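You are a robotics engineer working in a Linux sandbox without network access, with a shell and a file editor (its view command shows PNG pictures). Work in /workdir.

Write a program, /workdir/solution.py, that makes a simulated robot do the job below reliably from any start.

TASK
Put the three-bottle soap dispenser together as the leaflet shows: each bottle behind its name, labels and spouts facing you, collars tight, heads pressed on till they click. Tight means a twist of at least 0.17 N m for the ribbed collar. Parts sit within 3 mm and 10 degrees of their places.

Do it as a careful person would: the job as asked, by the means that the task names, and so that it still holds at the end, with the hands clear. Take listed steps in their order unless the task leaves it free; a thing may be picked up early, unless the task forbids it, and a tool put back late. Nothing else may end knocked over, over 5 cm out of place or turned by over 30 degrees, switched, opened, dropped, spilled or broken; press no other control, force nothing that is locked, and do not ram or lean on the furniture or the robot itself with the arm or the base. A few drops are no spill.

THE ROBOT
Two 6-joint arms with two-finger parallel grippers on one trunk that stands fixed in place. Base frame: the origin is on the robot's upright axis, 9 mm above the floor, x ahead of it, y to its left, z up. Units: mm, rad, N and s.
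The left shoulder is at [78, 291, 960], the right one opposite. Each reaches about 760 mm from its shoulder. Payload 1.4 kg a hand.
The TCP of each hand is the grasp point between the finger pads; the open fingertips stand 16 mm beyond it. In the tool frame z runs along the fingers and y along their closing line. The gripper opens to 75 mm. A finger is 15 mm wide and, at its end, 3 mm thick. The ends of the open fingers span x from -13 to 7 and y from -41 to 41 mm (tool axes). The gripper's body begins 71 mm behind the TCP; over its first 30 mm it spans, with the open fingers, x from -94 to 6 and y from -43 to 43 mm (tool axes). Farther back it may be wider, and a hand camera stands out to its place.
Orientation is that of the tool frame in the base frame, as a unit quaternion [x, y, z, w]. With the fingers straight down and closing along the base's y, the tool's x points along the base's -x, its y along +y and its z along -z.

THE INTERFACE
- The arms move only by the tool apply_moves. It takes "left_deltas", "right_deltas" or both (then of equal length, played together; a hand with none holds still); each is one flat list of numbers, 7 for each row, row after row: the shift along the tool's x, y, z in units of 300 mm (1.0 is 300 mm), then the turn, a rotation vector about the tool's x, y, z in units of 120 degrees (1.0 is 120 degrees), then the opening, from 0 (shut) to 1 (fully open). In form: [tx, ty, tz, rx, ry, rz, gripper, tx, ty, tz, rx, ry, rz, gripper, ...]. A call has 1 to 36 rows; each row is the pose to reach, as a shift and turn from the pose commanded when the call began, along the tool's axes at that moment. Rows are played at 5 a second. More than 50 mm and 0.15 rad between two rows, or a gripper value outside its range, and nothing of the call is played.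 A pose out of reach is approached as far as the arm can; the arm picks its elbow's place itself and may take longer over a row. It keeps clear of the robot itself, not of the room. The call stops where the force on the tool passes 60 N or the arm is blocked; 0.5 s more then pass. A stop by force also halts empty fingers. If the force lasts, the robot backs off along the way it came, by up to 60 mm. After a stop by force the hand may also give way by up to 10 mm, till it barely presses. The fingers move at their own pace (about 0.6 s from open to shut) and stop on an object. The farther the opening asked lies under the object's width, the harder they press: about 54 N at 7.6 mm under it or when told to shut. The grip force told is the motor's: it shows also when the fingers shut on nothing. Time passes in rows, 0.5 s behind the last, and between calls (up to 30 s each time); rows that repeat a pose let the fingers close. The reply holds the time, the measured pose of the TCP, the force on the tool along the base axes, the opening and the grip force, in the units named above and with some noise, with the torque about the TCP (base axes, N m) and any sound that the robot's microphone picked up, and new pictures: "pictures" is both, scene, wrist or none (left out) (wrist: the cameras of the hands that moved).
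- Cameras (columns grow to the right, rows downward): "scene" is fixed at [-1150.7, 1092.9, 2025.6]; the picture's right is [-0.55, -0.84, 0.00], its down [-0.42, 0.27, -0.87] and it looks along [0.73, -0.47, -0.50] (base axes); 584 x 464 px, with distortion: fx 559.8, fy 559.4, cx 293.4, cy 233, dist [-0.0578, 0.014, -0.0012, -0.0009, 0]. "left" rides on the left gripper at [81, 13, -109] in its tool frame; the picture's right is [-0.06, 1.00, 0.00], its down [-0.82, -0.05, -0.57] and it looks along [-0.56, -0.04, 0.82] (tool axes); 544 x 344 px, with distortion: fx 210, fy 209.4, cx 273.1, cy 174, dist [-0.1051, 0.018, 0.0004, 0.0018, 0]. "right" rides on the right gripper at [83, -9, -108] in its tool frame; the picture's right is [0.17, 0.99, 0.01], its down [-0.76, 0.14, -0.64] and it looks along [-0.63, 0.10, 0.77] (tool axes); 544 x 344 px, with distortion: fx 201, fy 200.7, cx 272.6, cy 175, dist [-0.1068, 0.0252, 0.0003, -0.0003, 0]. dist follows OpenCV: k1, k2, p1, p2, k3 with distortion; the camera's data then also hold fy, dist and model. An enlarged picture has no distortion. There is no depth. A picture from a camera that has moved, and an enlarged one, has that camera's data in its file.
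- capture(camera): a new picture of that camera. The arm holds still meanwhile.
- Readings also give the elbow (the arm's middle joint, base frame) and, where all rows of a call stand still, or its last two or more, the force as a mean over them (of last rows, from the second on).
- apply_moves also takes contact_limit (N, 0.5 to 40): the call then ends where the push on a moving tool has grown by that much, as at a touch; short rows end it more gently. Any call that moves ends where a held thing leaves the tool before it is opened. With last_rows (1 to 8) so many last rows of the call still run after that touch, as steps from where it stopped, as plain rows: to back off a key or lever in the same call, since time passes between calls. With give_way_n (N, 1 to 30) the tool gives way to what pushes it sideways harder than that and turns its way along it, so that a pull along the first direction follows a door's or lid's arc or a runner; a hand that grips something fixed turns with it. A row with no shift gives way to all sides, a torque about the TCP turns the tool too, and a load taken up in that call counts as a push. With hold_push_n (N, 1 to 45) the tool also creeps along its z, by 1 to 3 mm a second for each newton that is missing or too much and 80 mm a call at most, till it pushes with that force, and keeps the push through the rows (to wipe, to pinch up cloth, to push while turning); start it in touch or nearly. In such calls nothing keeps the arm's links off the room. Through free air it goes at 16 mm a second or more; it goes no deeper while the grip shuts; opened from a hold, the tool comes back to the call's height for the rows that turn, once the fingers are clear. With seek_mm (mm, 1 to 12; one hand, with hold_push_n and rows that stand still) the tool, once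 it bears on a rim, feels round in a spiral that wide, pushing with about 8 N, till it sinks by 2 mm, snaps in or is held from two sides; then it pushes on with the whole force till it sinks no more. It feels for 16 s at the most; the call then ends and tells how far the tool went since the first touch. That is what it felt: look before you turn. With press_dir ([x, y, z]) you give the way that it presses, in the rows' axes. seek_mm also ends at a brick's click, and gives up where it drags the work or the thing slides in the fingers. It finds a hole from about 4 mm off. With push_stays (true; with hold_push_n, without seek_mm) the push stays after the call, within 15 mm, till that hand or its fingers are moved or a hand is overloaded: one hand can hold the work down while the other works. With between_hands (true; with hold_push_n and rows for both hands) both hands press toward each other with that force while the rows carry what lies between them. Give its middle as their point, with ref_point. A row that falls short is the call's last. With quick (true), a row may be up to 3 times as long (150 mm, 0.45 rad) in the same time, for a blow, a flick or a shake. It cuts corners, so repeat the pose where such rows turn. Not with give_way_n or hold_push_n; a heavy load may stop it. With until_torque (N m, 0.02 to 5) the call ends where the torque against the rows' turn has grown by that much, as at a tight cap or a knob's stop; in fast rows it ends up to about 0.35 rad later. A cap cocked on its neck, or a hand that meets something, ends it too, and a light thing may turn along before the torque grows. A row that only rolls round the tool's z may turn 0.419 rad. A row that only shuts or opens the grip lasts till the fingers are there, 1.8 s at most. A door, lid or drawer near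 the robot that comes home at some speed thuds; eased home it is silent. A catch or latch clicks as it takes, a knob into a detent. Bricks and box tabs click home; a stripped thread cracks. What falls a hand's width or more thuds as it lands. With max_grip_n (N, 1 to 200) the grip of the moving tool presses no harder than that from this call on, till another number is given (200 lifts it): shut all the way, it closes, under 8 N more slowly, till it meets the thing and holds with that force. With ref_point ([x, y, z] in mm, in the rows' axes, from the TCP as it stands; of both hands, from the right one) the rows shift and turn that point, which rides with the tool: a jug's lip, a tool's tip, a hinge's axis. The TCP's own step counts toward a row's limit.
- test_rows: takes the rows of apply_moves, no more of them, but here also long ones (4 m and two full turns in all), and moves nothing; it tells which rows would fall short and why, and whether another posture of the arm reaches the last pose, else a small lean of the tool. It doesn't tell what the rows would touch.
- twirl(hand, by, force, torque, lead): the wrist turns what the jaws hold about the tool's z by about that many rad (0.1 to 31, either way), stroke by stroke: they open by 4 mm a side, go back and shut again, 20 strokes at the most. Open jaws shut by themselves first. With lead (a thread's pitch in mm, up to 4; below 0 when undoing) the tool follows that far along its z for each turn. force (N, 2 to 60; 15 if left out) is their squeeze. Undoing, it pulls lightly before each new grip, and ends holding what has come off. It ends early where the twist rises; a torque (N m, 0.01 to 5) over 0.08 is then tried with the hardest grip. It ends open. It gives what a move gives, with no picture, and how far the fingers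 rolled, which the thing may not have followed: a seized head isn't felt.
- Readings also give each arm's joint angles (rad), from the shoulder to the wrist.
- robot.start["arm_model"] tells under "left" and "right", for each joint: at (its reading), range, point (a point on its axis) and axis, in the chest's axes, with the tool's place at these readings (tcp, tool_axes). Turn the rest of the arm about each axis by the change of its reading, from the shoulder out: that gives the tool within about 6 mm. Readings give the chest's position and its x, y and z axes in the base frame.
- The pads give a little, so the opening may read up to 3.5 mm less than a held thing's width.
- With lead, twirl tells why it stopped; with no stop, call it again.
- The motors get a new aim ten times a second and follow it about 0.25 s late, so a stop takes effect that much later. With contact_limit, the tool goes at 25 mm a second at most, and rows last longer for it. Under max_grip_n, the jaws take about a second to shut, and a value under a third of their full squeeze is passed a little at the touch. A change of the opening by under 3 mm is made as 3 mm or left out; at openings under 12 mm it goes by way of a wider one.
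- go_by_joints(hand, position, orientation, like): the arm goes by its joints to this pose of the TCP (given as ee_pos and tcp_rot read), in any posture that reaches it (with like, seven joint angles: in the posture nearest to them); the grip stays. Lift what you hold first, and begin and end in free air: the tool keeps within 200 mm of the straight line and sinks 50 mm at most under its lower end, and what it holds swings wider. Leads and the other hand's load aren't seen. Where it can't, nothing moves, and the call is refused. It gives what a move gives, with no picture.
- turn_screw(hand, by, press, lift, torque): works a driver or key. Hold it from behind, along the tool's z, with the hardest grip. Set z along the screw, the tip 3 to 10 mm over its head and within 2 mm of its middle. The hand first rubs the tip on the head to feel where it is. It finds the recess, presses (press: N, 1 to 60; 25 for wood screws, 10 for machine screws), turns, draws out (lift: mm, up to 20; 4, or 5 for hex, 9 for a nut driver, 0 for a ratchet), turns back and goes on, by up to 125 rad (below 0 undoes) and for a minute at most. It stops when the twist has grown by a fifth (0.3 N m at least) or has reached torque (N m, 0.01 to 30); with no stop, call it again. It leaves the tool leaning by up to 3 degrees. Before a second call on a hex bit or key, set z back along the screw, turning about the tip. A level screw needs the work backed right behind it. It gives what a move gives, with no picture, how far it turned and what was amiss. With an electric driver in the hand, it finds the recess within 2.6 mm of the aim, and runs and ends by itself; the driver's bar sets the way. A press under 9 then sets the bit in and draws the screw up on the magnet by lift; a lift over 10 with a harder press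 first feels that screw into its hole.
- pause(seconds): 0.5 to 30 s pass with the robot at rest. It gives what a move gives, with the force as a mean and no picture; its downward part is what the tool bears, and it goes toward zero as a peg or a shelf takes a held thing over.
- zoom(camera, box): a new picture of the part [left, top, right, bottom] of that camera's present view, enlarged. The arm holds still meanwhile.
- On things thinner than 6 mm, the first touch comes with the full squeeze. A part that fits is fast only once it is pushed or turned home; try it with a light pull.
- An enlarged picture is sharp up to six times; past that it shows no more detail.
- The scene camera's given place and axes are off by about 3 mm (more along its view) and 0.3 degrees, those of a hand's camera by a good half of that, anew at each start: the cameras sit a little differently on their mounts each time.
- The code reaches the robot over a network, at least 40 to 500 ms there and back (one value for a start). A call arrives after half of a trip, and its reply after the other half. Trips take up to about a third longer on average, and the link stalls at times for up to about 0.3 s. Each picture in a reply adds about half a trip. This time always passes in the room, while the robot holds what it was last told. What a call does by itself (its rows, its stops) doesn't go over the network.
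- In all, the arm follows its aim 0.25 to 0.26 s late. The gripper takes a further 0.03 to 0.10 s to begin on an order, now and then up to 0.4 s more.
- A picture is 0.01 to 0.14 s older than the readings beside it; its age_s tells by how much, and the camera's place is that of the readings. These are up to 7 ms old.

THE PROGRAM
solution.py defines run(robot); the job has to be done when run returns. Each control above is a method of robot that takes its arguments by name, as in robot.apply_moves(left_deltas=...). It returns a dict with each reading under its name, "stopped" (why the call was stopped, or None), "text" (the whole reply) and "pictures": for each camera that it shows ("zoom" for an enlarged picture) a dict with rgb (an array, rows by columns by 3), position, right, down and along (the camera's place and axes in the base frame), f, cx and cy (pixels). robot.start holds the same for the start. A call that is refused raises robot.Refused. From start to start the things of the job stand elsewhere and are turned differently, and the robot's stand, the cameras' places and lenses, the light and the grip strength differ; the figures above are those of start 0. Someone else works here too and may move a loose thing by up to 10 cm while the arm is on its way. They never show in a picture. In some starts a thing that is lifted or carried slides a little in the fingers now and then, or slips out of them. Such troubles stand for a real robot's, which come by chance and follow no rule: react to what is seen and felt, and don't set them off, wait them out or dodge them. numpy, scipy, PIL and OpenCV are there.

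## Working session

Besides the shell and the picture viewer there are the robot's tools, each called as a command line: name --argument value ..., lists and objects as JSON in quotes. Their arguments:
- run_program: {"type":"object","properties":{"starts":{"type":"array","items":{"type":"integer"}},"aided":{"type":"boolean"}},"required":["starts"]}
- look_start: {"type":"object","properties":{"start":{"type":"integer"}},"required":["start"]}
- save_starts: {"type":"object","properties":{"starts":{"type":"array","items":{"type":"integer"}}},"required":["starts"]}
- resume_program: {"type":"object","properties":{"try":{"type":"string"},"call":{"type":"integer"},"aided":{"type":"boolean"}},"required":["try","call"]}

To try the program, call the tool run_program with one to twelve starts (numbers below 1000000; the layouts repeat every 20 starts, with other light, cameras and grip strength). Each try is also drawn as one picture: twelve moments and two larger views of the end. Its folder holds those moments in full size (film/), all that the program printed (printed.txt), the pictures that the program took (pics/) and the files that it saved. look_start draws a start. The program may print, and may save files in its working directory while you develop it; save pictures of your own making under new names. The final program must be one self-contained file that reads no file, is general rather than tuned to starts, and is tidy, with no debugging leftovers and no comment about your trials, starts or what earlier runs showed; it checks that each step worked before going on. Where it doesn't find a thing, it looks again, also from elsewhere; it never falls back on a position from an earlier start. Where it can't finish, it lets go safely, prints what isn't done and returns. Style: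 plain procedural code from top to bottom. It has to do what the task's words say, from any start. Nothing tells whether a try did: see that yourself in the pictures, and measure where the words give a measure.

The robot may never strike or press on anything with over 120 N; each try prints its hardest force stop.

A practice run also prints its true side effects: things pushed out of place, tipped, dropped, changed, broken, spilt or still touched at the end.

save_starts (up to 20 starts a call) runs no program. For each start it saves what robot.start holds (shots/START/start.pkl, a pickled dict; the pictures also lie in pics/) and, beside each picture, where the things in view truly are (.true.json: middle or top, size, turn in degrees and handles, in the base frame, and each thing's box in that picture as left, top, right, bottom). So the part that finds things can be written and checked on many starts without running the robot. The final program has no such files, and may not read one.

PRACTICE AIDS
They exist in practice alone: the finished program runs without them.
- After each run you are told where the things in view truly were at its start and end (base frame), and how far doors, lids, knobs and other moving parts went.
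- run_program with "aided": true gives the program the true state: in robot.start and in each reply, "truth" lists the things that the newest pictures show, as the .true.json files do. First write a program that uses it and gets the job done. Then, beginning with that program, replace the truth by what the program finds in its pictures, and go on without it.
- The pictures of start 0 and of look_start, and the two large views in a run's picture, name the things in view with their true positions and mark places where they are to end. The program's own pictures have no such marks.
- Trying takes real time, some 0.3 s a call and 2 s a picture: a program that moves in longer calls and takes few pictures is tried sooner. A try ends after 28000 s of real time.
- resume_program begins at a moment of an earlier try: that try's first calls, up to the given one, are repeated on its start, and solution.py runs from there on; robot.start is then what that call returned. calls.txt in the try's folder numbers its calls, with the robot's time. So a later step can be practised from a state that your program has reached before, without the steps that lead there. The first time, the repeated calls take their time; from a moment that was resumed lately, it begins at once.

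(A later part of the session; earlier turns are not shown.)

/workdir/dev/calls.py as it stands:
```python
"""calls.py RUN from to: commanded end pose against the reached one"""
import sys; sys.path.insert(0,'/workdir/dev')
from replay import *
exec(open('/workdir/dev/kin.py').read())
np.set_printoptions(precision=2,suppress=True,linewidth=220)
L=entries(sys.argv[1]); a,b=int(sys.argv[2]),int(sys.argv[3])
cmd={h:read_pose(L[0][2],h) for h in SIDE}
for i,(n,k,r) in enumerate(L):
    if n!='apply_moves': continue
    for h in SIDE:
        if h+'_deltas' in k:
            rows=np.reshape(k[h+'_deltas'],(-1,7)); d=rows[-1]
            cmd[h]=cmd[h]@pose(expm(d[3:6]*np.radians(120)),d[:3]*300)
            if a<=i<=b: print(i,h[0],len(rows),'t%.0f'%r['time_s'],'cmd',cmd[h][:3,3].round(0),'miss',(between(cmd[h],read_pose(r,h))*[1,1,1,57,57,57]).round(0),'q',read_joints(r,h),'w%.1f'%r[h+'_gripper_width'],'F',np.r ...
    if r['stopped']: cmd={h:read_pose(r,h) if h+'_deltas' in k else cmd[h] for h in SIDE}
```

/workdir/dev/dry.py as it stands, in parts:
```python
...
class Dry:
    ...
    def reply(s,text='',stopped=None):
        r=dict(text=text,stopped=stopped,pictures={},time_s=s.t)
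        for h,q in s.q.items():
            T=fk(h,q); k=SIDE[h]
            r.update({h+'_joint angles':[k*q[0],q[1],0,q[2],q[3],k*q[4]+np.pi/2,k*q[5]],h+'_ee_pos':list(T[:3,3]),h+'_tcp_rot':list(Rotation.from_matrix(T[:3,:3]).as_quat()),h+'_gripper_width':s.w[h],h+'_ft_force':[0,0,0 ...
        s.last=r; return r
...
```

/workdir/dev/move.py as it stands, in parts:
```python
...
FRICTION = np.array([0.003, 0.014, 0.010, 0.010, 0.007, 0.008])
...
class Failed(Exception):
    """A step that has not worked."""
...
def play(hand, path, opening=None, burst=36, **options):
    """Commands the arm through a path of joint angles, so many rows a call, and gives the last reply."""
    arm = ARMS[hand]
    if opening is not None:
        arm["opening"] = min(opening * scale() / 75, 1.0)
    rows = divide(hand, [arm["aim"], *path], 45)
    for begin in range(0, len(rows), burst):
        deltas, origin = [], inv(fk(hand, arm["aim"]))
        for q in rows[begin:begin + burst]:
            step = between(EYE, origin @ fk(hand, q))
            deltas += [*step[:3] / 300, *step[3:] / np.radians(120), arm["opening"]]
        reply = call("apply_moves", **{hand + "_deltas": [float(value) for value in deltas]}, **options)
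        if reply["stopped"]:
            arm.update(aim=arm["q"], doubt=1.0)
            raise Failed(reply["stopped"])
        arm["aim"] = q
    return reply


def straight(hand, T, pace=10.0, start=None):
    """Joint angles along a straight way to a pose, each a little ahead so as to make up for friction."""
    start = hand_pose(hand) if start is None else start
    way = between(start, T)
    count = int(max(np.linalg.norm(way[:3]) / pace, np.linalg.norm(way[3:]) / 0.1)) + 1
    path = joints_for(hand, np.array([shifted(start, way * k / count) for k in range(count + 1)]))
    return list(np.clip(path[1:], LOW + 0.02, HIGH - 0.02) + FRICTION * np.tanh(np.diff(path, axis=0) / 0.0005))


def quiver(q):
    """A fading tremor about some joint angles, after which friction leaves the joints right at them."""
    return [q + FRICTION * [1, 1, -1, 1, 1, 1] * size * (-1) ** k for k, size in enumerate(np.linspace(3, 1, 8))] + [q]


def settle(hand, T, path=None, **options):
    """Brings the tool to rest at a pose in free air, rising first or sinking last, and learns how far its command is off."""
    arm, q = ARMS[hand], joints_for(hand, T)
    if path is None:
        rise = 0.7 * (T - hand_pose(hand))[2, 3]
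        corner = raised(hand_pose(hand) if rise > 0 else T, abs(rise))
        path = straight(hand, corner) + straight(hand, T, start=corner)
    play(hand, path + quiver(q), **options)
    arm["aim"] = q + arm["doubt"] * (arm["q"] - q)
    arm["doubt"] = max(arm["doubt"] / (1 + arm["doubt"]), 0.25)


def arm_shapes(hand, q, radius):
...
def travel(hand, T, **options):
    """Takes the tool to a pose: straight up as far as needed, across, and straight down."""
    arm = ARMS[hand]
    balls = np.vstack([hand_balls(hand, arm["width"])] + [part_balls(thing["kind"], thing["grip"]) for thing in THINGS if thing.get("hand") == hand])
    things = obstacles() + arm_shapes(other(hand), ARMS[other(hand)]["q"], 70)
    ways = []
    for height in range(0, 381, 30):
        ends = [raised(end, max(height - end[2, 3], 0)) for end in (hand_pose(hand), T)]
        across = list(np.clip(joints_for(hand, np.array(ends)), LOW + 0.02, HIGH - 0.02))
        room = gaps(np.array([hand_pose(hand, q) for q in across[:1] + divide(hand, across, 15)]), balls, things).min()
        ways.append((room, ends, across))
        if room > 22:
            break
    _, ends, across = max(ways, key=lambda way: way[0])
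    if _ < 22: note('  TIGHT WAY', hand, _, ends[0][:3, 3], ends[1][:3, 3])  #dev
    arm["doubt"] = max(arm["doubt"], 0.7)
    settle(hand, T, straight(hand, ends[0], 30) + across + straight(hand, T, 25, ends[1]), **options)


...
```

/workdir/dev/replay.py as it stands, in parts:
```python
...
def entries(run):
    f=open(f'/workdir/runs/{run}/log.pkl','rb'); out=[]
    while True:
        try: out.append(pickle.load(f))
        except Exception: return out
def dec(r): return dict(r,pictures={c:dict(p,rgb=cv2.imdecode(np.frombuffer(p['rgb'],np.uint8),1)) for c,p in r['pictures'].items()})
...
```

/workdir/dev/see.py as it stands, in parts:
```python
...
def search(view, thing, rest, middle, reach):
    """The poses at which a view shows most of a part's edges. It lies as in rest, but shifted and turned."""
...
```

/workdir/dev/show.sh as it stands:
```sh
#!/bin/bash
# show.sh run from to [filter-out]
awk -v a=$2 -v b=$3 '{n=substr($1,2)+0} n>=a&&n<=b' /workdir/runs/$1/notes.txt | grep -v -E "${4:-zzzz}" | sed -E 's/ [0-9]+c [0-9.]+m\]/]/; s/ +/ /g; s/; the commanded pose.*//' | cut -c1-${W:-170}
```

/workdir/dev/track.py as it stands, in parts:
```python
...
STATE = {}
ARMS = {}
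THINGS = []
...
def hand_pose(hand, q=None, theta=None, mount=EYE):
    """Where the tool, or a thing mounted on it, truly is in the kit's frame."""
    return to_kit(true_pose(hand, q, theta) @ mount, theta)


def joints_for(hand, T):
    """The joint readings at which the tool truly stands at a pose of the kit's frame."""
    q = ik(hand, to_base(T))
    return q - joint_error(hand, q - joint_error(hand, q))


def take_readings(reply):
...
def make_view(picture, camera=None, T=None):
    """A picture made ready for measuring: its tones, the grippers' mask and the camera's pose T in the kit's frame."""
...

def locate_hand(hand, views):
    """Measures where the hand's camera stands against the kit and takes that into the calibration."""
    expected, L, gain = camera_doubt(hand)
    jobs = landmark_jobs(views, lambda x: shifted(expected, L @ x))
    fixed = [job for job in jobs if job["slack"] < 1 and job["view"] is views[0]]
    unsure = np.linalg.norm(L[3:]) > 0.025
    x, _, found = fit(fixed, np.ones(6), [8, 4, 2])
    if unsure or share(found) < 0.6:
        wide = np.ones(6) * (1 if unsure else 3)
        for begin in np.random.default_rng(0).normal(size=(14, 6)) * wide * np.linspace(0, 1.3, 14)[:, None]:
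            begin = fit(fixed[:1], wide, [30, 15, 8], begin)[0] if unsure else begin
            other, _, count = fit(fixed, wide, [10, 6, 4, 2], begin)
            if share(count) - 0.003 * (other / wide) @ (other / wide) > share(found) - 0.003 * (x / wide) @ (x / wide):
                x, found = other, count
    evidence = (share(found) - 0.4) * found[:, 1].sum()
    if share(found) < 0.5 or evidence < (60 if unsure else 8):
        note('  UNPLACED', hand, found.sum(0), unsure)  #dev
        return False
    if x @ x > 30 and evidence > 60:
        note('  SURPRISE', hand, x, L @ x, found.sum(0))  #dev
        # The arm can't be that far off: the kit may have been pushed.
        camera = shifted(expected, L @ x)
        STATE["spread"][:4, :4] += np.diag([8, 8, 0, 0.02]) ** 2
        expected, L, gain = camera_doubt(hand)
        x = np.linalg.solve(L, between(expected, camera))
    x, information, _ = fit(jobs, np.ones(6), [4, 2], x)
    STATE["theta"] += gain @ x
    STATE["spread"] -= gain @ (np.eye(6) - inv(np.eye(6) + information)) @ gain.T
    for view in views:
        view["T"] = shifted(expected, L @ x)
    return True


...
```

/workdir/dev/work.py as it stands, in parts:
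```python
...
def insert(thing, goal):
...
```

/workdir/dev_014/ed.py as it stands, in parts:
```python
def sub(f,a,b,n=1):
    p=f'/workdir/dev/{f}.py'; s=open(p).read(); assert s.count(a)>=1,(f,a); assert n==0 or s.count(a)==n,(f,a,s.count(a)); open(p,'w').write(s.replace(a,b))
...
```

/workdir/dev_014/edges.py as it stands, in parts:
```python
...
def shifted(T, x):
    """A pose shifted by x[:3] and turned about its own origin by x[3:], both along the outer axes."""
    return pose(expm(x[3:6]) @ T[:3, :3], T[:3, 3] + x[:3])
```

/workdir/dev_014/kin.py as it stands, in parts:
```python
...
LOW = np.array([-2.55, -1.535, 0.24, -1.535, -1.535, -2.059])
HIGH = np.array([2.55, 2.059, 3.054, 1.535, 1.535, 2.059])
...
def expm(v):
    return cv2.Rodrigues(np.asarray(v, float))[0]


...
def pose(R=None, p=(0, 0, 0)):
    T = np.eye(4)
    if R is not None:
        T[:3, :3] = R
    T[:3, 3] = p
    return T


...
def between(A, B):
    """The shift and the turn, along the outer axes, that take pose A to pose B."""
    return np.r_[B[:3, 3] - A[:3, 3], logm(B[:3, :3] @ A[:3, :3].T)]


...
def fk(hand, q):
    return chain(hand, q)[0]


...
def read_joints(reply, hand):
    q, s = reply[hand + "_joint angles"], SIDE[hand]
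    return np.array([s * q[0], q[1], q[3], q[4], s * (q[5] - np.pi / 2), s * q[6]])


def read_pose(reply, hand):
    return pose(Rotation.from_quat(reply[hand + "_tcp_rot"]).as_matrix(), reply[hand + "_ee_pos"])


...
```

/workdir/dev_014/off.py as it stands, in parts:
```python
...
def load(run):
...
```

```bash
cd /workdir && W=170 dev/show.sh 015_start213 190 210; python3 dev/calls.py 015_start213 203 209; cat > tmp/b.py <<'EOF'
import sys,glob,os,re; sys.path.insert(0,'dev')
from replay import *
exec(open('dev/kin.py').read())
np.set_printoptions(precision=2,suppress=True,linewidth=220)
for run in sorted(glob.glob('runs/015_*'))+sorted(glob.glob('runs/014_*')):
    L=entries(os.path.basename(run)); kind=None
    for l in open(run+'/notes.txt'):
        m=re.search(r'PLAN (\w+) (\w+) cost (\S+) lean (\S+)',l)
        if m: kind,h,c,lean=m.groups()
        if ' closed ' in l and kind=='stem':
            n=int(l[1:].split()[0])
            if n+1>=len(L): continue
            a,b=L[n][2],L[n+1][2]
            if h+'_deltas' not in L[n+1][1]: continue
            d=np.reshape(L[n+1][1][h+'_deltas'],(-1,7))[-1]
            cmd=read_pose(a,h)@pose(expm(d[3:6]*np.radians(120)),d[:3]*300)
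            print(run[5:],n,h[0],c,lean,'q',read_joints(a,h),'miss',(between(cmd,read_pose(b,h))*[1,1,1,57,57,57]).round(0),np.round(b[h+'_ft_force']),l.split('closed')[1][:34].strip())
EOF
python3 tmp/b.py | sed -E 's/ +/ /g' | sort -k5 -n | tail -32
```

```text
[190 425s] down 31.2 [-1.61 0.03 -0.79 0.22 0.28 0.09] [1.1 1.9 5. ]
[197 430s] CONFIRM stem [-0.7 0.04 0.1 -0.1 -0.02 -0. ] quality 0.74
[197 430s] true pump stem [ -1. 0.16 31.01 -59. ] tilt 0 ERR [0.28 0.01 0.29] 
[197 430s] CHECKPOINT STEP left stem
[197 430s] PLAN stem left cost 3.25 lean 1.0 True [250.99 112.25 5.24 0.56 0.19 -0. ] [-68. 0. 31.2 0. 0. -40. ]
[201 445s] again stem [ 1.39 -1.67 -0.31 -0.33 -0.18 -0. ] quality 0.78
[201 445s] miss [ 4.48 -2. -45.92 -0.1 -0.58 -0.11] True
[204 450s] again stem [ 0.35 0.48 0.17 -0.46 0.08 0. ] quality 0.71
[204 450s] miss [ 0.38 1.15 0.74 -0.34 0.17 -0.06] True
[205 454s] closed 12.7 52.2 [-1.2 0.16 0.79 0.11 0.4 0.03]
[207 460s] TEXT apply_moves ['stopped in row 12 (left hand): the force on the tool passed its limit at 60 N (the readings are from after the stop)
[207 460s] TROUBLE stopped in row 12 (left hand): the force on the tool passed its limit at 60 N (the readings are from after the stop)
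205 l 3 t454 cmd [623.  -6. 878.] miss [ 0.  1. -0.  0.  0.  0.] q [-0.56  0.89  1.26 -0.02 -0.29 -0.18] w12.6 F [-1.  0.  0.] Tz 0.01 
206 l 13 t457 cmd [625.  -7. 996.] miss [ -16.   -7. -105.    2.   10.   -3.] q [-0.56  0.95  0.97  0.39 -0.21 -0.2 ] w12.6 F [ -2.   2. -22.] Tz -0.05 
207 l 28 t460 cmd [ 470.  302. 1020.] miss [ 109. -326. -116.    3.   27.   14.] q [-0.48  1.12  0.52  0.86  0.29 -0.03] w12.6 F [-3.  2.  2.] Tz -0.11 stopped in row 12 (left hand): the force on the tool passed its limit 
208 l 3 t462 cmd [578. -24. 904.] miss [-1. -1. -6.  1. -0.  0.] q [-0.49  1.13  0.53  0.86  0.26 -0.03] w12.6 F [-6.  3. -2.] Tz -0.04 
209 l 22 t467 cmd [623.  -4. 989.] miss [-34. -25. -21.   1.   6.  -5.] q [-0.61  0.81  0.98  0.45 -0.24 -0.19] w12.3 F [-5. -1.  3.] Tz -0.1 
015_start210 210 r 1.02 0.8 q [ 0.1 0.47 1.87 -0.06 0.01 0.02] miss [ 1. 1. -12. 0. 1. 0.] [-3. -1. -4.] 12.0 55.7 [-1.92 0.7 1.08 -0.1
015_start215 169 r 1.18 0.8 q [ 0.06 0.4 2.01 -0.08 -0.02 -0.02] miss [ 1. -1. -8. -0. 1. -0.] [ 0. 0. -3.] 12.6 51.0 [-0.29 -0. 0.14 0.0
015_start216 220 r 1.02 0.8 q [0.04 0.62 1.67 0.04 0.05 0.06] miss [ -0. -0. -11. 0. 1. 0.] [ 0. 0. -4.] 12.6 59.3 [ 0.5 -0.34 0.29 -0.0
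015_start219 180 r 0.91 0.8 q [-0.02 0.56 1.67 0.15 -0.01 0.01] miss [ 0. 0. 3. 0. -1. 0.] [-0. -1. -1.] 12.4 50.8 [-0.76 -0.44 0.23 0.0
015_start202 224 r 1.41 0.9 q [ 0.04 0.83 1.35 0.1 -0.05 -0.01] miss [ 0. -0. 2. -0. -0. 0.] [ 1. -0. 0.] 19.8 59.1 [-2.09 -0.6 -1.26 0.0
015_start202 235 r 1.37 0.9 q [0.13 0.82 1.35 0.09 0.02 0.04] miss [-2. -2. -1. 0. -0. -0.] [-6. -1. -2.] 11.9 59.1 [ 0.24 0.22 0.2 -0.0
015_start203 187 r 1.12 0.9 q [ 0.05 0.6 1.71 -0.12 -0.04 -0.04] miss [ -1. 0. -12. -0. 1. -0.] [-3. 0. -4.] 12.3 53.3 [ 1.06 0.97 -1.95 0.2
015_start203 213 r 1.55 0.9 q [ 0.15 0.62 1.68 -0.1 0.04 0.02] miss [ -0. 1. -12. -0. 1. 0.] [ 2. 1. -2.] 12.3 54.6 [ 0.07 0.46 0.02 0.0
015_start204 174 r 1.24 0.9 q [ 0.18 0.6 1.75 -0.07 -0.05 -0.11] miss [ -3. 1. -12. -0. 1. -0.] [-5. -2. -3.] 12.4 56.6 [ 0.44 -0.03 -1.19 0.2
015_start207 168 r 1.32 0.9 q [ 0.29 0.7 1.55 -0.06 0.08 0.02] miss [ -0. 0. -15. -0. 1. 0.] [-1. -1. -3.] 12.6 60.4 [ 0.92 1.19 0.47 -0.0
015_start210 236 r 1.59 0.9 q [ 0.21 0.48 1.92 -0.22 0.09 0.09] miss [ -0. -0. -13. -0. 1. 0.] [-2. 0. -4.] 12.0 56.3 [ 0.64 0.55 0.88 0.1
015_start215 196 r 1.83 0.9 q [ 0.17 0.43 2.04 -0.24 0.05 0.05] miss [-1. 0. -8. -0. 1. -0.] [ 0. 0. -4.] 12.3 51.1 [-0.63 -0.04 -0.35 0.2
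015_start216 245 r 1.31 0.9 q [ 0.1 0.6 1.77 -0.14 -0.04 -0.01] miss [ -1. -0. -12. -0. 1. 0.] [-0. 0. -3.] 12.1 58.7 [-0.16 -0.07 0.7 -0.0
015_start219 207 r 1.18 0.9 q [ 0.09 0.53 1.79 -0.04 0.07 0.08] miss [ -0. -1. -11. -0. 1. 0.] [-0. 0. -2.] 12.6 51.5 [ 0.15 -0.61 0.22 -0.0
014_start106 165 r 1.60 1.0 q [ 0.12 0.88 1.25 0.04 -0.07 -0.01] miss [-2. -2. 1. 0. 0. 0.] [-14. -1. -4.] 12.8 53.2 [ 1.25 0.08 -0.62 -0.5
015_start202 260 r 1.53 1.0 q [ 0.18 0.81 1.46 -0.09 -0.08 -0.02] miss [ -1. -1. -13. -0. 1. -0.] [ 2. -0. -2.] 11.9 59.6 [ 0.72 -0.11 -0.58 0.2
015_start204 200 r 1.73 1.0 q [ 0.29 0.6 1.83 -0.25 0.04 -0.04] miss [ 0. -2. -10. -0. 1. -0.] [-2. -0. -3.] 12.4 57.3 [ 0.48 -0.97 0.25 0.0
015_start206 181 r 1.54 1.0 q [ 0.12 0.86 1.32 -0.03 -0.08 -0. ] miss [-0. -1. 3. 0. -0. 0.] [-9. -1. -3.] 12.6 52.7 [ 0.36 -0.75 0.86 -0.1
015_start207 195 r 1.70 1.0 q [ 0.35 0.68 1.67 -0.27 -0.01 -0.05] miss [ 1. 1. -13. -0. 1. 0.] [-1. 0. -3.] 12.6 59.9 [-1.01 0.65 1.74 -0.0
015_start213 205 l 3.25 1.0 q [-0.56 0.89 1.26 -0.02 -0.29 -0.18] miss [ -16. -8. -105. 2. 10. -3.] [ -2. 2. -22.] 12.7 52.2 [-1.2 0.16 0.79 0.1
015_start219 234 r 1.70 1.0 q [ 0.15 0.53 1.86 -0.2 -0.02 0.01] miss [ -0. -1. -10. -0. 1. -0.] [-4. -1. -4.] 12.4 50.9 [-1.52 -0.16 0.32 0.1
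014_start106 192 r 1.73 1.1 q [ 0.21 0.83 1.43 -0.18 -0.01 0.05] miss [ -0. -0. -13. -1. 1. -0.] [-3. -1. -4.] 12.3 53.0 [-1.64 -0.4 0.45 0.0
015_start202 285 r 1.96 1.1 q [ 0.04 0.78 1.6 -0.3 -0.06 -0.01] miss [ -2. -1. -15. 0. 1. -0.] [-0. 0. -4.] 11.9 59.5 [ 1.54 -0.12 -0.84 0.0
015_start203 239 r 2.16 1.1 q [ 0.2 0.62 1.87 -0.49 -0.07 -0.04] miss [ 1. -0. -11. -0. 1. -0.] [ 2. -1. -3.] 12.3 54.2 [-2.77 -1.22 1.8 -0.0
015_start206 206 r 1.77 1.1 q [ 0.21 0.82 1.46 -0.22 -0.01 0.04] miss [ 0. 0. -15. -0. 1. -0.] [-1. 0. -3.] 12.3 53.2 [-0.43 0.35 0.53 0.2
015_start207 222 r 2.37 1.1 q [ 0.45 0.71 1.72 -0.45 0.08 -0. ] miss [ -1. -2. -14. -0. 2. 0.] [-1. -1. -4.] 12.6 60.3 [ 1.72 -1.25 0.44 -0.1
015_start210 261 r 2.35 1.1 q [ 0.27 0.53 2.06 -0.62 0. 0.02] miss [ -1. -1. -10. -0. 1. -0.] [-1. -1. -4.] 11.9 56.4 [ 1.67 -0.2 -1.79 -0.0
015_start213 153 r 1.76 1.1 q [ 0.34 0.76 1.62 -0.38 0.02 -0.02] miss [ -1. 0. -14. -0. 1. 0.] [-7. -2. -3.] 12.7 52.3 [ 2.27 0.18 -1.94 0.1
015_start215 223 r 2.77 1.1 q [ 0.22 0.48 2.13 -0.57 -0.05 -0.02] miss [-0. -0. -9. -0. 1. 0.] [ 0. 0. -3.] 12.3 51.9 [-0.11 0.67 -0.67 0.0
014_start106 219 r 2.15 1.2 q [ 0.31 0.83 1.52 -0.39 0.08 0.09] miss [ -1. -3. -17. -1. 2. -0.] [ 1. -0. -3.] 12.6 52.6 [ 1.48 -0.98 -2.44 0.0
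015_start206 232 r 2.20 1.2 q [ 0.3 0.82 1.56 -0.43 0.08 0.08] miss [ -1. 1. -15. -0. 1. -0.] [-2. -0. -3.] 12.6 53.2 [0.1 0.83 1.17 0.16 1.
015_start213 179 r 2.70 1.2 q [ 0.39 0.79 1.65 -0.54 -0.1 -0.07] miss [ 2. -2. -17. -1. 1. 0.] [-5. -1. -3.] 12.7 52.3 [-0.98 -0.01 0.03 -0.1
```

```bash
cd /workdir && W=190 dev/show.sh 015_start207 220 300 'hover|down|miss|felt'
```

```text
[220 438s] again stem [-0.42 1.93 0.28 0.58 0.18 0. ] quality 0.71
[222 443s] closed 12.6 60.3 [ 1.72 -1.25 0.44 -0.14 0.46 0.14]
[226 451s] UNPLACED right [5 6] False
[228 451s] grip [ 2.11 1.3 -0.31 -0.13 -0.58 -0.02] cam [ 0.08 0.17 -0.26 0.08 -0.08 0.01] [[64, 107], [141, 179], [30, 70], [75, 105]] False 12.6
[228 451s] true pump stem [-65.85 -2.33 146.78 154. ] tilt 1 ERR [-2.54 4.23 1.16] 
[240 474s] CONFIRM stem [ 1.04 2.09 -0.15 0.78 -0.48 0. ] quality 0.77
[240 474s] true pump stem [-65.17 -4.6 31.6 154. ] tilt 0 ERR [-2.37 5.74 -0.56] 
[240 474s] CHECKPOINT STEP right collar
[240 474s] PLAN collar right cost 2.10 lean 0.7 True [360.32 6.65 -0.01 -0. -0. -0. ] [ 68. 0. 136.3 0. 0. 30. ]
[244 488s] again collar [-0.7 -0.15 0.04 -0. -0. 0. ] quality 0.12
[244 488s] LOST collar [360.32 6.65]
[244 488s] TROUBLE the collar isn't where it was
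[244 488s] CHECKPOINT STEP right collar
[246 494s] inspect right [360. 0. 40.] [ 383.67 -164.76 286.37] True
[247 494s] candidate collar [360.12 3.89 0.05 0. 0. -0. ] quality 0.71 0.80 [0.61 0.07 0.02]
[247 494s] true ribbed collar [ 364.95 -4.29 -0.61 -145. ] tilt 0 ERR [-4.83 8.18 0.66] 
[247 494s] PLAN collar right cost 2.08 lean 0.7 True [360.12 3.89 0.05 0. 0. -0. ] [ 68. 0. 136.3 0. 0. 30. ]
[251 506s] again collar [-0.16 -7.38 0.11 0. -0. -0. ] quality 0.82
[252 506s] LOST collar [286.59 -23.29]
[252 506s] TROUBLE a collar has been moved
[252 506s] CHECKPOINT STEP right collar
[254 512s] inspect right [300. -30. 40.] [ 342.98 -191.16 285.99] True
[255 512s] candidate collar [287.27 -25.76 0.05 -0. 0. 0. ] quality 0.74 0.78 [0.46 0.07 0.03]
[255 512s] true ribbed collar [ 291.2 -33.12 -0.61 -135. ] tilt 0 ERR [-3.93 7.36 0.66] 
[255 512s] PLAN collar right cost 2.14 lean 0.7 True [287.27 -25.76 0.05 -0. 0. 0. ] [ 68. 0. 136.3 0. 0. 20. ]
[259 523s] again collar [ 1.6 -6.83 -0.3 -0.01 -0. -0. ] quality 0.82
[260 523s] LOST collar [233.79 -25.63]
[260 523s] TROUBLE a collar has been moved
[260 523s] CHECKPOINT STEP right collar
[262 530s] inspect right [240. -30. 40.] [ 307.35 -184.28 287.09] True
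[263 530s] candidate collar [233.16 -27.14 -0.07 -0. -0. 0. ] quality 0.71 0.76 [0.5 0.06 0.01]
[263 530s] true ribbed collar [238.2 -35.57 -0.61 -54. ] tilt 0 ERR [-5.04 8.43 0.54] 
[263 530s] PLAN collar left cost 1.55 lean 0.6 True [233.16 -27.14 -0.07 -0. -0. 0. ] [ 68. 0. 136.3 0. 0. 30. ]
[267 543s] SURPRISE left [-2.33 3.48 -2.55 -0.99 1.02 2.64] [-3.41 6.21 -2.21 0.01 0. 0.02] [313 342]
[267 543s] again collar [ 2.05 2.17 -0.05 -0.01 0.02 0. ] quality 0.83
[268 543s] LOST collar [288.87 -32.58]
[268 543s] TROUBLE a collar has been moved
[268 543s] CHECKPOINT STEP right collar
[271 557s] inspect right [300. -30. 40.] [ 345.54 -194.94 287.26] True
[272 557s] candidate collar [286.52 -22.84 -0.01 -0.01 -0. -0. ] quality 0.78 0.72 [0.48 0.07 0.01]
[272 557s] true ribbed collar [ 291.17 -33.11 -0.61 -135. ] tilt 0 ERR [-4.65 10.28 0.6 ] 
[272 557s] PLAN collar left cost 2.08 lean 0.7 True [286.52 -22.84 -0.01 -0.01 -0. -0. ] [ 68. 0. 136.3 0. 0. 50. ]
[276 573s] again collar [ 1.83 0.24 -0.08 0. 0.02 0. ] quality 0.83
[277 573s] LOST collar [359.96 -3.49]
[277 573s] TROUBLE a collar has been moved
[277 573s] CHECKPOINT STEP right collar
[280 586s] inspect right [360. 0. 40.] [ 382.05 -169.43 287.27] True
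[281 586s] candidate collar [360.22 7.3 -0.11 -0. -0. -0. ] quality 0.67 0.77 [0.59 0.08 0.02]
[281 586s] true ribbed collar [ 364.88 -4.29 -0.61 -145. ] tilt 0 ERR [-4.66 11.59 0.49] 
[281 586s] PLAN collar right cost 2.09 lean 0.7 True [360.22 7.3 -0.11 -0. -0. -0. ] [ 68. 0. 136.3 0. 0. 30. ]
[285 599s] again collar [ 0.27 -0.82 0. -0.02 -0.01 -0. ] quality 0.83
[288 604s] again collar [ 0.14 -0.19 0.38 0. -0. -0. ] quality 0.89
[289 606s] closed 33.1 59.8 [ 0.46 0.53 0.29 -0.04 0.19 -0.04]
[295 614s] grip [-0.67 -0.54 0.42 -0.41 0.09 0.06] cam [-0. 0.04 0.03 0.01 0.02 -0.01] [[41, 48], [115, 121], [4, 4], [24, 36]] True 33.0
[295 614s] true ribbed collar [ 75.4 -10.08 180.97 -115. ] tilt 1 ERR [-4.33 8.08 -1.17] 
[295 614s] stem [ 66.59 0.53 161.21] quality 0.84
[295 614s] true pump stem [69.53 -6.9 31.54 51. ] tilt 0 ERR [-2.96 7.61 -0.33] 
```

```bash
cd /workdir && W=170 dev/show.sh 015_start202 214 236; for r in 210 219; do n=$(grep "head isn't where" runs/015_start$r/notes.txt | head -1 | sed -E 's/\[([0-9]+).*/\1/'); W=170 dev/show.sh 015_start$r $((n-5)) $((n+9)) 'CONFIRM|CHECK'; grep -A1 "candidate head" runs/015_start$r/notes.txt | head -8 | sed -E 's/ +/ /g' | cut -c1-150; done
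```

```text
[215 488s] CONFIRM plate [-0.4 0.21 0.16 0.22 0.14 0.15] quality 0.93
[215 488s] true neck plate [ 0.09 1. 113.95 -180. ] tilt 0 ERR [-0.48 -0.81 0.61] -179.9
[215 488s] CHECKPOINT STEP right stem
[215 488s] PLAN stem right cost 1.41 lean 0.9 True [346.58 105.73 5.25 -0.89 0.2 -0. ] [68. 0. 31.2 0. 0. 30. ]
[219 502s] again stem [ 1.66 4.17 -0.02 0.99 -0.3 0. ] quality 0.82
[219 502s] miss [ 1.97 2.14 -45.2 1.07 -0.66 0.21] True
[222 508s] again stem [-0.13 1.07 -0.02 0.32 0.07 0. ] quality 0.72
[222 508s] miss [ 0.7 0.46 1.9 0.36 -0.04 0.02] True
[224 514s] closed 19.8 59.1 [-2.09 -0.6 -1.26 0.01 -0.11 -0.13]
[224 514s] TROUBLE the stem isn't gripped
[227 519s] CHECKPOINT STEP right stem
[227 519s] PLAN stem right cost 1.37 lean 0.9 True [299.66 112.07 5.2 0.42 -0.08 -0. ] [68. 0. 31.2 0. 0. 30. ]
[231 526s] again stem [ 0.38 -1.13 -0. 0.17 0. -0. ] quality 0.82
[231 526s] miss [ -1.27 -0.77 -44.41 0.29 0.27 0.16] True
[234 532s] again stem [ 0.06 -0.11 -0.09 -0.22 -0. -0. ] quality 0.71
[234 532s] miss [ 0.29 0.08 0.02 -0.22 -0.08 -0.11] True
[235 535s] closed 11.9 59.1 [ 0.24 0.22 0.2 -0.06 0.26 -0.02]
[589 1332s] true ribbed collar [-67.72 -0.76 124.74 128. ] tilt 0 ERR [-0.21 1. 0.69] 
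[589 1332s] PLAN head right cost 3.52 lean 0.5 True [394.69 -89.45 -0.06 0.01 0. -11.63] [ 68. 0. 158. 0. 0. 0.]
[593 1346s] again head [-0.83 -0.47 -0.01 0. 0. -0.08] quality -0.04
[593 1346s] LOST head [394.69 -89.45]
[593 1346s] TROUBLE the head isn't where it was
[595 1352s] inspect right [390. -90. 40.] [ 413.66 -175.59 327.34] True
[596 1352s] candidate head [354.74 -8.91 -0.13 0. 0.01 -24.17] quality 0.74 0.87 [-0.46 0.13 0. ]
[596 1352s] true pump head [353.65 -8.77 0.03 -24. ] tilt 0 ERR [ 1.07 -0.13 -0.16] -0.2
[596 1352s] PLAN head right cost 2.64 lean 0.5 True [354.74 -8.91 -0.13 0. 0.01 -24.17] [ 68. 0. 158. 0. 0. 0.]
[600 1366s] again head [ 0.33 0.08 0.14 0.02 -0. 0.05] quality 0.83
[600 1366s] miss [ -0.27 2.29 -43.62 0.33 0.39 0.05] True
[21 39s 24c 1.9m] candidate head [-364.52 79.49 0. -0. -0. -63.08] quality 0.37 0.31 [-0.35 0. 0.01]
[23 48s 24c 2.0m] inspect right [ 360. -120. 40.] [ 335.11 -205.79 326.84] True
[24 48s 27c 2.2m] candidate head [318.24 -95.29 0.04 0.01 0. 2.3 ] quality 0.72 0.82 [-0.42 0.09 -0.03]
[24 48s 27c 2.2m] true pump head [315.47 -94.47 -0.01 2. ] tilt 0 ERR [ 2.83 -0.81 0.05] 0.3
[25 48s 27c 2.2m] candidate head [394.69 -89.45 -0.06 0.01 0. -11.63] quality 0.61 0.76 [-0.28 0.1 -0. ]
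[25 48s 27c 2.2m] true pump head [391.68 -88.19 -0.01 -15. ] tilt 0 ERR [ 3.61 -1.4 -0.05] 3.4
[26 48s 27c 2.3m] candidate head [ 240.05 -118.64 -0.13 0.01 -0.01 141.49] quality 0.61 0.81 [-0.44 0.1 -0.02]
[26 48s 27c 2.3m] true pump head [ 237.96 -117.45 -0.01 141. ] tilt 0 ERR [ 2.02 -1.13 -0.12] 0.5
[655 1334s] PLAN head left cost 1.46 lean 0.5 True [ 117.6 -113.28 0. 0. 0. -60. ] [ 0. 0. 158. 0. 0. 0.]
[659 1344s] again head [ 1.79 -0.42 0.1 0. -0. -0.51] quality 0.01
[659 1344s] LOST head [ 117.6 -113.28]
[659 1344s] TROUBLE the head isn't where it was
[662 1357s] inspect right [ 120. -120. 40.] [ 207.79 -232.73 302.86] True
[663 1357s] candidate head [187.14 -92.98 0.02 -0. 0.01 -52.55] quality 0.65 0.83 [-0.56 0.15 -0.01]
[663 1357s] true pump head [188.18 -92.07 0.57 -52. ] tilt 0 ERR [-1.1 -0.83 -0.55] -0.6
[663 1357s] PLAN head right cost 3.34 lean 0.6 True [232.94 -97.3 0.25 0. -0. 34.76] [ 0. 0. 158. 0. 0. 0.]
[667 1372s] again head [ 0.18 -0.27 0.18 0. 0.01 -12.37] quality 0.83
[667 1372s] miss [ 0.3 -0.34 -45.56 0.04 -0.33 -12.25] True
[12 7s 12c 0.7m] candidate head [232.94 -97.3 0.25 0. -0. 34.76] quality 0.56 0.64 [-0.42 0.12 0.01]
[12 7s 12c 0.7m] true pump head [232.88 -95.27 0.51 23. ] tilt 0 ERR [ 1.94 -0.99 -0.26] 11.8
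--
[19 21s 21c 1.4m] candidate head [-223.03 84.26 -0.06 -0. 0. 79.04] quality 0.37 0.27 [-0.21 0.02 -0.08]
[21 35s 21c 1.5m] inspect left [-300. -120. 40.] [-268.78 -234.36 315.77] True
--
[24 43s 29c 2.1m] candidate head [ 299.9 -127.78 0.22 0. -0. -166.09] quality 0.74 0.83 [-0.39 0.15 -0.02]
[24 43s 29c 2.1m] true pump head [ 299.29 -126.3 0.53 -166. ] tilt 0 ERR [ 0.63 -1.47 -0.31] -0.1
```

```bash
cd /workdir && cat dev/ed.py && cp -r dev dev_015 && cat > tmp/e.py <<'EOF'
import sys; sys.path.insert(0,'dev')
from ed import *
sub('move','''        if reply["stopped"]:
            arm.update(aim=arm["q"], doubt=1.0)
            raise Failed(reply["stopped"])
''','''        if reply["stopped"] or "out of reach" in reply["text"]:
            arm.update(aim=arm["q"], doubt=1.0)
            doubt_kit(4)
            raise Failed(reply["stopped"] or "a pose is out of reach")
''')
sub('move','''def straight(hand''','''def within(q):
    """The nearest joint angles that the arm can follow: inside their ranges, and with the elbow a little bent."""
    return np.clip(q + np.maximum(LOW[2] + 0.3 - q[..., 2:3], 0) * [0, -0.5, 1, -0.5, 0, 0], LOW + 0.02, HIGH - 0.02)


def straight(hand''')
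sub('move','np.clip(path[1:], LOW + 0.02, HIGH - 0.02) + FRICTION','path[1:] + FRICTION')
sub('move','    path = joints_for(hand, np.array([shifted(start, way * k / count) for k in range(count + 1)]))','    path = within(joints_for(hand, np.array([shifted(start, way * k / count) for k in range(count + 1)])))')
sub('move','arm, q = ARMS[hand], joints_for(hand, T)','arm, q = ARMS[hand], within(joints_for(hand, T))')
sub('move','''    play(hand, path + quiver(q), **options)
''','''    play(hand, path + quiver(q), **options)
    if np.linalg.norm(lag(hand)) > 25:
        doubt_kit(8)
        raise Failed("something holds the hand back")
''')
sub('move','''def quiver(q):''','''def lag(hand):
    """How far the tool trails its command."""
    return (fk(hand, ARMS[hand]["aim"]) - fk(hand, ARMS[hand]["q"]))[:3, 3]


def quiver(q):''')
sub('move','list(np.clip(joints_for(hand, np.array(ends)), LOW + 0.02, HIGH - 0.02))','list(within(joints_for(hand, np.array(ends))))')
sub('track','''def locate_hand(''','''def doubt_kit(size):
    """Allows for the kit's board having been pushed by about so many millimetres."""
    STATE["spread"][:4, :4] += np.diag([size, size, 0, size / 400]) ** 2


def locate_hand(''')
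EOF
python3 tmp/e.py; cat dev/edges.py | sed -n 1,207p
```

```text
def sub(f,a,b,n=1):
    p=f'/workdir/dev/{f}.py'; s=open(p).read(); assert s.count(a)>=1,(f,a); assert n==0 or s.count(a)==n,(f,a,s.count(a)); open(p,'w').write(s.replace(a,b))
def func(f,name,new):
    import re
    p=f'/workdir/dev/{f}.py'; s=open(p).read(); i=s.index(f'\ndef {name}(')+1; m=re.search(r'\n\n\n(?=\S)',s[i:]); j=i+m.start()+1 if m else len(s)
    open(p,'w').write(s[:i]+new.strip('\n')+'\n'+s[j:] if new.strip() else s[:i-2]+s[j:])


def box(x0, x1, y0, y1, z0, z1, rounding=0.0, edges="all"):
    return {"kind": "box", "low": np.array([x0, y0, z0], float), "high": np.array([x1, y1, z1], float), "rounding": rounding, "edges": edges}


def rod(radius, z0, z1, x=0.0, rounding=0.0, edges="all"):
    return {"kind": "rod", "low": np.array([x - radius, -radius, z0], float), "high": np.array([x + radius, radius, z1], float), "rounding": rounding, "edges": edges}


def hole(radius, z, x=0.0):
    return dict(rod(radius, z, z, x), kind="hole")


def stroke(start, end, outward):
    return {"kind": "stroke", "low": np.array(start, float), "high": np.array(end, float), "outward": outward, "rounding": 0.0, "edges": "outline"}


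def unit(v):
    return v / np.maximum(np.linalg.norm(v, axis=-1, keepdims=True), 1e-9)


def spread(low, high, step):
    n = int(np.clip(round((high - low) / step + 0.013), 1, 90))
    return low + (high - low) * (np.arange(n) + 0.5) / n


def shape_edges(shape, eye, step):
    """Points on the edges that a shape turns to the eye, their outward normals, and which are on its outline."""
    r = shape["rounding"] * np.ones(3)
    low, high = shape["low"] + r, shape["high"] - r
    middle, axes = (low + high) / 2, np.eye(3)
    runs = []
    if shape["kind"] == "stroke":
        points = low + spread(0, np.linalg.norm(high - low), step)[:, None] * unit(high - low)
        return points, 0 * points + shape["outward"], 0 * points + unit(high - low), np.ones(len(points), bool)
    if shape["kind"] == "box":
        for a in range(3):
            b, c = (a + 1) % 3, (a + 2) % 3
            if high[a] - low[a] < 3:
                continue
            along = spread(low[a], high[a], step)
            for sb in (-1, 1):
                for sc in (-1, 1):
                    p = np.tile(middle + (sb * axes[b] + sc * axes[c]) * (high - middle), (len(along), 1))
                    p[:, a] = along
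                    runs.append((p, sb * axes[b], sc * axes[c]))
    else:
        radius = high[1]
        angle = spread(0, 2 * np.pi, min(step / radius, 0.5))
        radial = np.stack([np.cos(angle), np.sin(angle), 0 * angle], 1)
        runs.append(([middle[0], 0, high[2]] + radius * radial, axes[2], radial))
        if shape["kind"] == "rod":
            runs.append(([middle[0], 0, low[2]] + radius * radial, -axes[2], radial))
            flat = (eye - middle) * [1, 1, 0]
            swing = np.arccos(min(1.0, radius / max(np.linalg.norm(flat), 1e-6)))
            z = spread(low[2], high[2], step)
            for sign in (-1, 1):
                normal = rot(2, sign * swing) @ unit(flat)
                p = [middle[0], 0, 0] + radius * normal + z[:, None] * axes[2]
                runs.append((p, rot(2, 0.7) @ normal, rot(2, -0.7) @ normal))
    points, first, second = (np.concatenate([np.broadcast_to(run[k], run[0].shape) for run in runs]) for k in range(3))
    sight = unit(eye - points)
    one, two = (first * sight).sum(1), (second * sight).sum(1)
    outline = (one > 0) != (two > 0)
    keep = outline | ((one > 0) & (shape["edges"] == "all") & (r[0] < 0.6))
    if shape["kind"] == "hole":
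        keep, outline = one > 0, np.zeros(len(one), bool)
    normals = unit(np.cross(np.cross(first, second), sight))
    normals *= np.where((normals * (first + second)).sum(1) < 0, -1, 1)[:, None]
    tangents = unit(np.cross(first, second))
    return (points + r * unit(r * normals))[keep], normals[keep], tangents[keep], outline[keep]


def blocked(shape, eye, points):
    """Which points the shape hides from the eye."""
    shrink = 0.25 + 0.6 * np.asarray(shape["rounding"])
    low, high = shape["low"] + shrink, shape["high"] - shrink
    if shape["kind"] in ("hole", "stroke") or (high <= low).any():
        return np.zeros(len(points), bool)
    ray = points - eye
    ray = np.where(np.abs(ray) < 1e-6, 1e-6, ray)
    a, b = (low - eye) / ray, (high - eye) / ray
    enter, leave = np.minimum(a, b).max(1), np.maximum(a, b).min(1)
    if shape["kind"] == "rod":
        offset = eye[:2] - (low + high)[:2] / 2
        square = (ray[:, :2] ** 2).sum(1)
        nearest = -(ray[:, :2] @ offset) / square
        half = np.sqrt(np.maximum(nearest ** 2 - (offset @ offset - high[1] ** 2) / square, 0))
        enter, leave = np.maximum(enter, nearest - half), np.minimum(leave, nearest + half)
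    return (enter < leave) & (enter < 1) & (leave > 0)


def hidden(things, eye, points):
    out = np.zeros(len(points), bool)
    for shapes, T in things:
        back = inv(T)
        e, p = apply(back, eye), apply(back, points)
        for shape in shapes:
            out |= blocked(shape, e, p)
    return out


def sample(image, pixels):
    pixels = np.asarray(pixels, np.float32)
    flat = pixels.reshape(-1, 2)
    pad = -len(flat) % 1000 if len(flat) else 1000
    grid = np.vstack([flat, np.zeros((pad, 2), np.float32)]).reshape(-1, 1000, 2)
    out = cv2.remap(image, grid, None, cv2.INTER_LINEAR, borderMode=cv2.BORDER_REPLICATE)
    return out.reshape((-1,) + image.shape[2:])[:len(flat)].reshape(pixels.shape[:-1] + image.shape[2:])


def project(view, points):
    return to_pixels(view, apply(inv(view["T"]), points))


def in_sight(view, points, others=()):
    local = apply(inv(view["T"]), points)
    pixels = to_pixels(view, local)
    height, width = view["rgb"].shape[:2]
    ok = (local[:, 2] > 20) & (np.hypot(local[:, 0], local[:, 1]) < 2.2 * local[:, 2])
    ok &= (pixels > 4).all(1) & (pixels < [width - 5, height - 5]).all(1)
    ok &= sample(view["mask"], pixels) == 0
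    ok[ok] = ~hidden(others, view["T"][:3, 3], points[ok])
    return ok


def model_edges(view, shapes, T, others, step):
    """The visible edges of a thing, in its own axes."""
    eye = apply(inv(T), view["T"][:3, 3])
    parts = [shape_edges(shape, eye, step) for shape in shapes if shape["edges"]]
    edges = [np.concatenate(column) for column in zip(*parts)]
    ok = in_sight(view, apply(T, edges[0]), [(shapes, T)] + list(others))
    return [column[ok] for column in edges]


def edge_pixels(view, M, edges):
    """Where edges lie in the picture, and their outward normals there; M takes them to the camera's axes."""
    points, normals, tangents, _ = edges
    pixels = to_pixels(view, apply(M, points))
    along = unit(to_pixels(view, apply(M, points + 0.1 * tangents)) - pixels)
    across = along[:, ::-1] * [1, -1]
    outward = to_pixels(view, apply(M, points + 0.1 * normals)) - pixels
    return pixels, across * np.where((across * outward).sum(1) < 0, -1, 1)[:, None]


def find_steps(image, pixels, across, reach, signed=False):
    """The strongest steps of colour across each edge point: their offsets in pixels and their strengths."""
    offsets = np.arange(-reach - 2, reach + 2.1, 0.5)
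    along = across[:, ::-1] * [1, -1]
    grid = pixels[:, None, None] + offsets[None, :, None, None] * across[:, None, None] + np.array([-2, -0.7, 0.7, 2])[:, None] * along[:, None, None]
    values = sample(image, grid).reshape(grid.shape[:3] + (-1 if len(pixels) else 1,))
    profile = values.mean(2)
    slope = (profile[:, 4:] + profile[:, 3:-1] - profile[:, 1:-3] - profile[:, :-4]) / 3
    skew = np.linalg.norm(values[:, 2:-2, 3] - values[:, 2:-2, 0], axis=-1) / 4
    size = np.maximum(-slope[..., 0], 0) if signed else np.linalg.norm(slope, axis=-1)
    a, b, c = size[:, :-2], size[:, 1:-1], size[:, 2:]
    strength = np.where((b > a) & (b >= c), np.maximum(b - 1.5 * skew[:, 1:-1], 0), 0)
    place = offsets[3:-3] + 0.25 * np.clip((a - c) / np.minimum(a - 2 * b + c, -1e-6), -1, 1)
    best = np.argsort(-strength, axis=1)[:, :4]
    return np.take_along_axis(place, best, 1), np.take_along_axis(strength, best, 1)


def fit(jobs, sigma, reaches, x=None):
    """Finds the parameters, with prior widths sigma, that lay the models' edges on the pictures' edges.

    A job names a view, shapes, what hides them, and poses(x): the poses of the camera and of the shapes.
    Gives the parameters, their information matrix and, for each job, the edge points found and looked for.
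    """
    sigma = np.asarray(sigma, float)
    x = np.zeros(len(sigma)) if x is None else np.array(x, float)
    prior = np.diag(sigma ** -2)
    for reach in reaches:
        columns = []
        for number, job in enumerate(jobs):
            camera, T = job["poses"](x)
            view, M = dict(job["view"], T=camera), inv(camera) @ T
            edges = model_edges(view, job["shapes"], T, job.get("others", ()), job.get("step") or 4 * np.linalg.norm(M[:3, 3]) / view["f"])
            if "cue" in job:
                edges = [column[edges[3]] for column in edges]
            pixels, across = edge_pixels(view, M, edges)
            slopes = []
            for nudge in np.diag(sigma * 1e-3):
                camera, T = job["poses"](x + nudge)
                slopes.append(((to_pixels(view, apply(inv(camera) @ T, edges[0])) - pixels) * across).sum(1) / nudge.sum())
            blur = np.hypot(0.45, job.get("slack", 0.08) * view["f"] / np.linalg.norm(apply(M, edges[0]), axis=1))
            steps = find_steps(job.get("cue", view["tone"]), pixels, across, reach, "cue" in job)
            columns.append((np.array(slopes).T, blur, np.full(len(blur), number)) + steps)
        J, blur, owner, place, strength = (np.concatenate(column) for column in zip(*columns))
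        trust = strength ** 2 / (strength ** 2 + 9.0) * (0.6 + 0.4 * strength / np.maximum(strength[:, :1], 1e-6))
        change, index = np.zeros(len(x)), np.arange(len(J))
        for width in (0.7, 0.5, 0.35, 0.25, 0.18, 0.18):
            scale = np.hypot(blur, width * reach)
            misses = place - (J @ change)[:, None]
            weights = trust / (1 + (misses / scale[:, None]) ** 2 / 2) ** 2
            choice = weights.argmax(1)
            weight = weights[index, choice] / (3 * scale) ** 2
            information = J.T @ (J * weight[:, None])
            change = np.linalg.solve(information + prior, J.T @ (weight * place[index, choice]) - prior @ x)
        x = x + change
    good = (np.abs(misses[index, choice]) < 2.2 * blur) & (strength[index, choice] > 1.5)
    return x, information, np.array([(good[owner == k].sum(), (owner == k).sum()) for k in range(len(jobs))])


def shifted(T, x):
    """A pose shifted by x[:3] and turned about its own origin by x[3:], both along the outer axes."""
    return pose(expm(x[3:6]) @ T[:3, :3], T[:3, 3] + x[:3])
```

```bash
cd /workdir && cat > tmp/e.py <<'EOF'
import sys; sys.path.insert(0,'dev')
from ed import *
sub('move','LOW[2] + 0.3 - q','LOW[2] + 0.24 - q')
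sub('track','''        note('  UNPLACED', hand, found.sum(0), unsure)  #dev
        return False
''','''        note('  UNPLACED', hand, found.sum(0), unsure)  #dev
        if unsure or found[:, 1].sum() < 200:
            return False
        before = STATE["spread"].copy()
        doubt_kit(30)
        placed = locate_hand(hand, views)
        if not placed:
            STATE["spread"] = before
        return placed
''')
sub('track','''        # The arm can't be that far off: the kit may have been pushed.
        camera = shifted(expected, L @ x)
        STATE["spread"][:4, :4] += np.diag([8, 8, 0, 0.02]) ** 2
''','''        camera = shifted(expected, L @ x)
        doubt_kit(8)
''')
EOF
python3 tmp/e.py; cat dev/all.py; cat > tmp/c.py <<'EOF'
import sys; sys.path.insert(0,'dev')
from replay import entries,dec
import pickle,time
exec(open('dev/all.py').read())
run='015_start213'; L=entries(run)
s,a,t=pickle.load(open(f'runs/{run}/cp_197.pkl','rb')); STATE.update(s); ARMS.update(a); THINGS[:]=t
note=print
for i in range(198,min(len(L),300)):
    n,k,r=L[i]; r=dec(r)
    if 'left_ee_pos' in r: take_readings(r)
    if n=='capture' and k['camera'] in ARMS:
        h=k['camera']; v=make_view(r['pictures'][h],h,hand_pose(h,mount=ARMS[h]['mount'])); t0=time.time()
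        ok=locate_hand(h,[v]); B=[t for t in r['truth'] if t['name']=='dispenser holder']
        print(i,h,ok,STATE['theta'][:2].round(1),np.degrees(STATE['theta'][3]).round(1),B and (B[0]['centre'][:2],B[0]['yaw']),round(time.time()-t0,1))
EOF
python3 tmp/c.py | head -50
```

```text
import sys,pickle,time,glob; sys.path.insert(0,'/workdir/dev')
from mont import mont
import truth as TR
for _m in ['kin','cam','edges','kit','track','plan','move','see','stock','work','fasten']: exec(compile(open(f'/workdir/dev/{_m}.py').read(),f'/workdir/dev/{_m}.py','exec'))
np.set_printoptions(precision=2,suppress=True,linewidth=200)
import replay as RP
def note(*a): print(*a)
def tell(*a): pass
def draw(v,things=None,**k): return RP.draw(globals(),v,things,**k)
def true_things(tr,K,s):
    out=[]
    for t in tr:
        for n,c in (('bottle',(0,0,61)),('plate',(0,0,3)),('collar',(0,0,8)),('head',(0,-10.5,10.5)),('stem',(0,0,68.75))):
            if t['name'].endswith(n) and t['name'].split()[0] in('square','neck','ribbed','pump'):
                T=pose(K[:3,:3].T@rot(2,np.radians(t['yaw'])),apply(inv(K),t['centre'])/s)@pose(p=-np.array(c))
                z={'plate':12,'stem':5}.get(n,0)
                if abs(T[2,3]-z)<3: T[2,3]=z
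                out.append(dict(kind=n,T=T,name=t['name']))
    return out
def toned(v): return dict(v,tone=cv2.GaussianBlur(16*np.sqrt(v['rgb'].astype(np.float32)+10),(0,0),.6))
200 left True [479.3 229.5] -81.0 ([485.0, 227.0], -81.0) 0.1
203 left True [479.3 229.4] -81.0 ([485.0, 227.0], -81.0) 0.1
  UNPLACED left [25 90] False
210 left False [479.3 229.4] -81.0 ([447.0, 209.0], -86.0) 0.9
  UNPLACED right [187 432] False
212 right True [443.1 205.8] -86.0 ([447.0, 209.0], -86.0) 3.0
  UNPLACED right [0 0] False
226 right False [443.1 205.8] -86.0 ([448.0, 209.0], -86.0) 0.8
229 right True [440.2 210.3] -85.5 ([448.0, 209.0], -86.0) 0.2
231 right True [440.  210.2] -85.5 ([448.0, 209.0], -86.0) 0.2
233 right True [440.5 210.1] -85.6 ([448.0, 209.0], -86.0) 0.2
235 right True [440.7 210.1] -85.6 ([448.0, 209.0], -86.0) 0.2
237 right True [440.6 210.6] -85.6 ([448.0, 209.0], -86.0) 0.2
239 right True [440.6 210.5] -85.7 ([448.0, 209.0], -86.0) 0.2
242 left True [440.9 210.6] -85.7 ([448.0, 209.0], -86.0) 0.2
245 right True [440.8 210.6] -85.7 ([448.0, 209.0], -86.0) 0.2
248 left True [441.  210.7] -85.7 ([448.0, 209.0], -86.0) 0.2
251 right True [441.  210.9] -85.7 ([448.0, 209.0], -86.0) 0.2
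253 right True [441.  210.9] -85.7 ([448.0, 209.0], -86.0) 0.2
256 left True [441.2 210.9] -85.8 ([448.0, 209.0], -86.0) 0.2
258 right True [441.3 210.8] -85.8 ([448.0, 209.0], -86.0) 0.1
261 right True [441.4 210.9] -85.8 ([448.0, 209.0], -86.0) 0.2
263 right True [441.4 210.9] -85.8 ([448.0, 209.0], -86.0) 0.2
265 left True [441.7 211. ] -85.9 ([448.0, 209.0], -86.0) 0.1
267 left True [442. 211.] -85.9 ([448.0, 209.0], -86.0) 0.2
269 right True [442. 211.] -85.9 ([448.0, 209.0], -86.0) 0.2
271 right True [442. 211.] -85.9 ([448.0, 209.0], -86.0) 0.3
273 left True [441.9 211. ] -85.9 ([448.0, 209.0], -86.0) 0.1
275 right True [441.9 211.1] -85.9 ([448.0, 209.0], -86.0) 0.2
277 left True [441.9 211.1] -85.9 ([448.0, 209.0], -86.0) 0.1
279 right True [441.9 211.1] -85.9 ([448.0, 209.0], -86.0) 0.2
281 left True [442.  211.2] -85.9 ([448.0, 209.0], -86.0) 0.1
283 left True [442.1 211.2] -85.9 ([448.0, 209.0], -86.0) 0.1
285 right True [442.  211.3] -85.9 ([448.0, 209.0], -86.0) 0.2
287 left True [442.  211.3] -85.9 ([448.0, 209.0], -86.0) 0.1
289 right True [442.  211.3] -85.9 ([448.0, 209.0], -86.0) 0.2
291 right True [442.  211.3] -85.9 ([448.0, 209.0], -86.0) 0.2
293 left True [442.  211.4] -85.9 ([448.0, 209.0], -86.0) 0.1
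295 left True [442.  211.4] -85.9 ([448.0, 209.0], -86.0) 0.1
297 right True [442.  211.4] -85.9 ([448.0, 209.0], -86.0) 0.2
299 right True [442.  211.4] -85.9 ([448.0, 209.0], -86.0) 0.2
```

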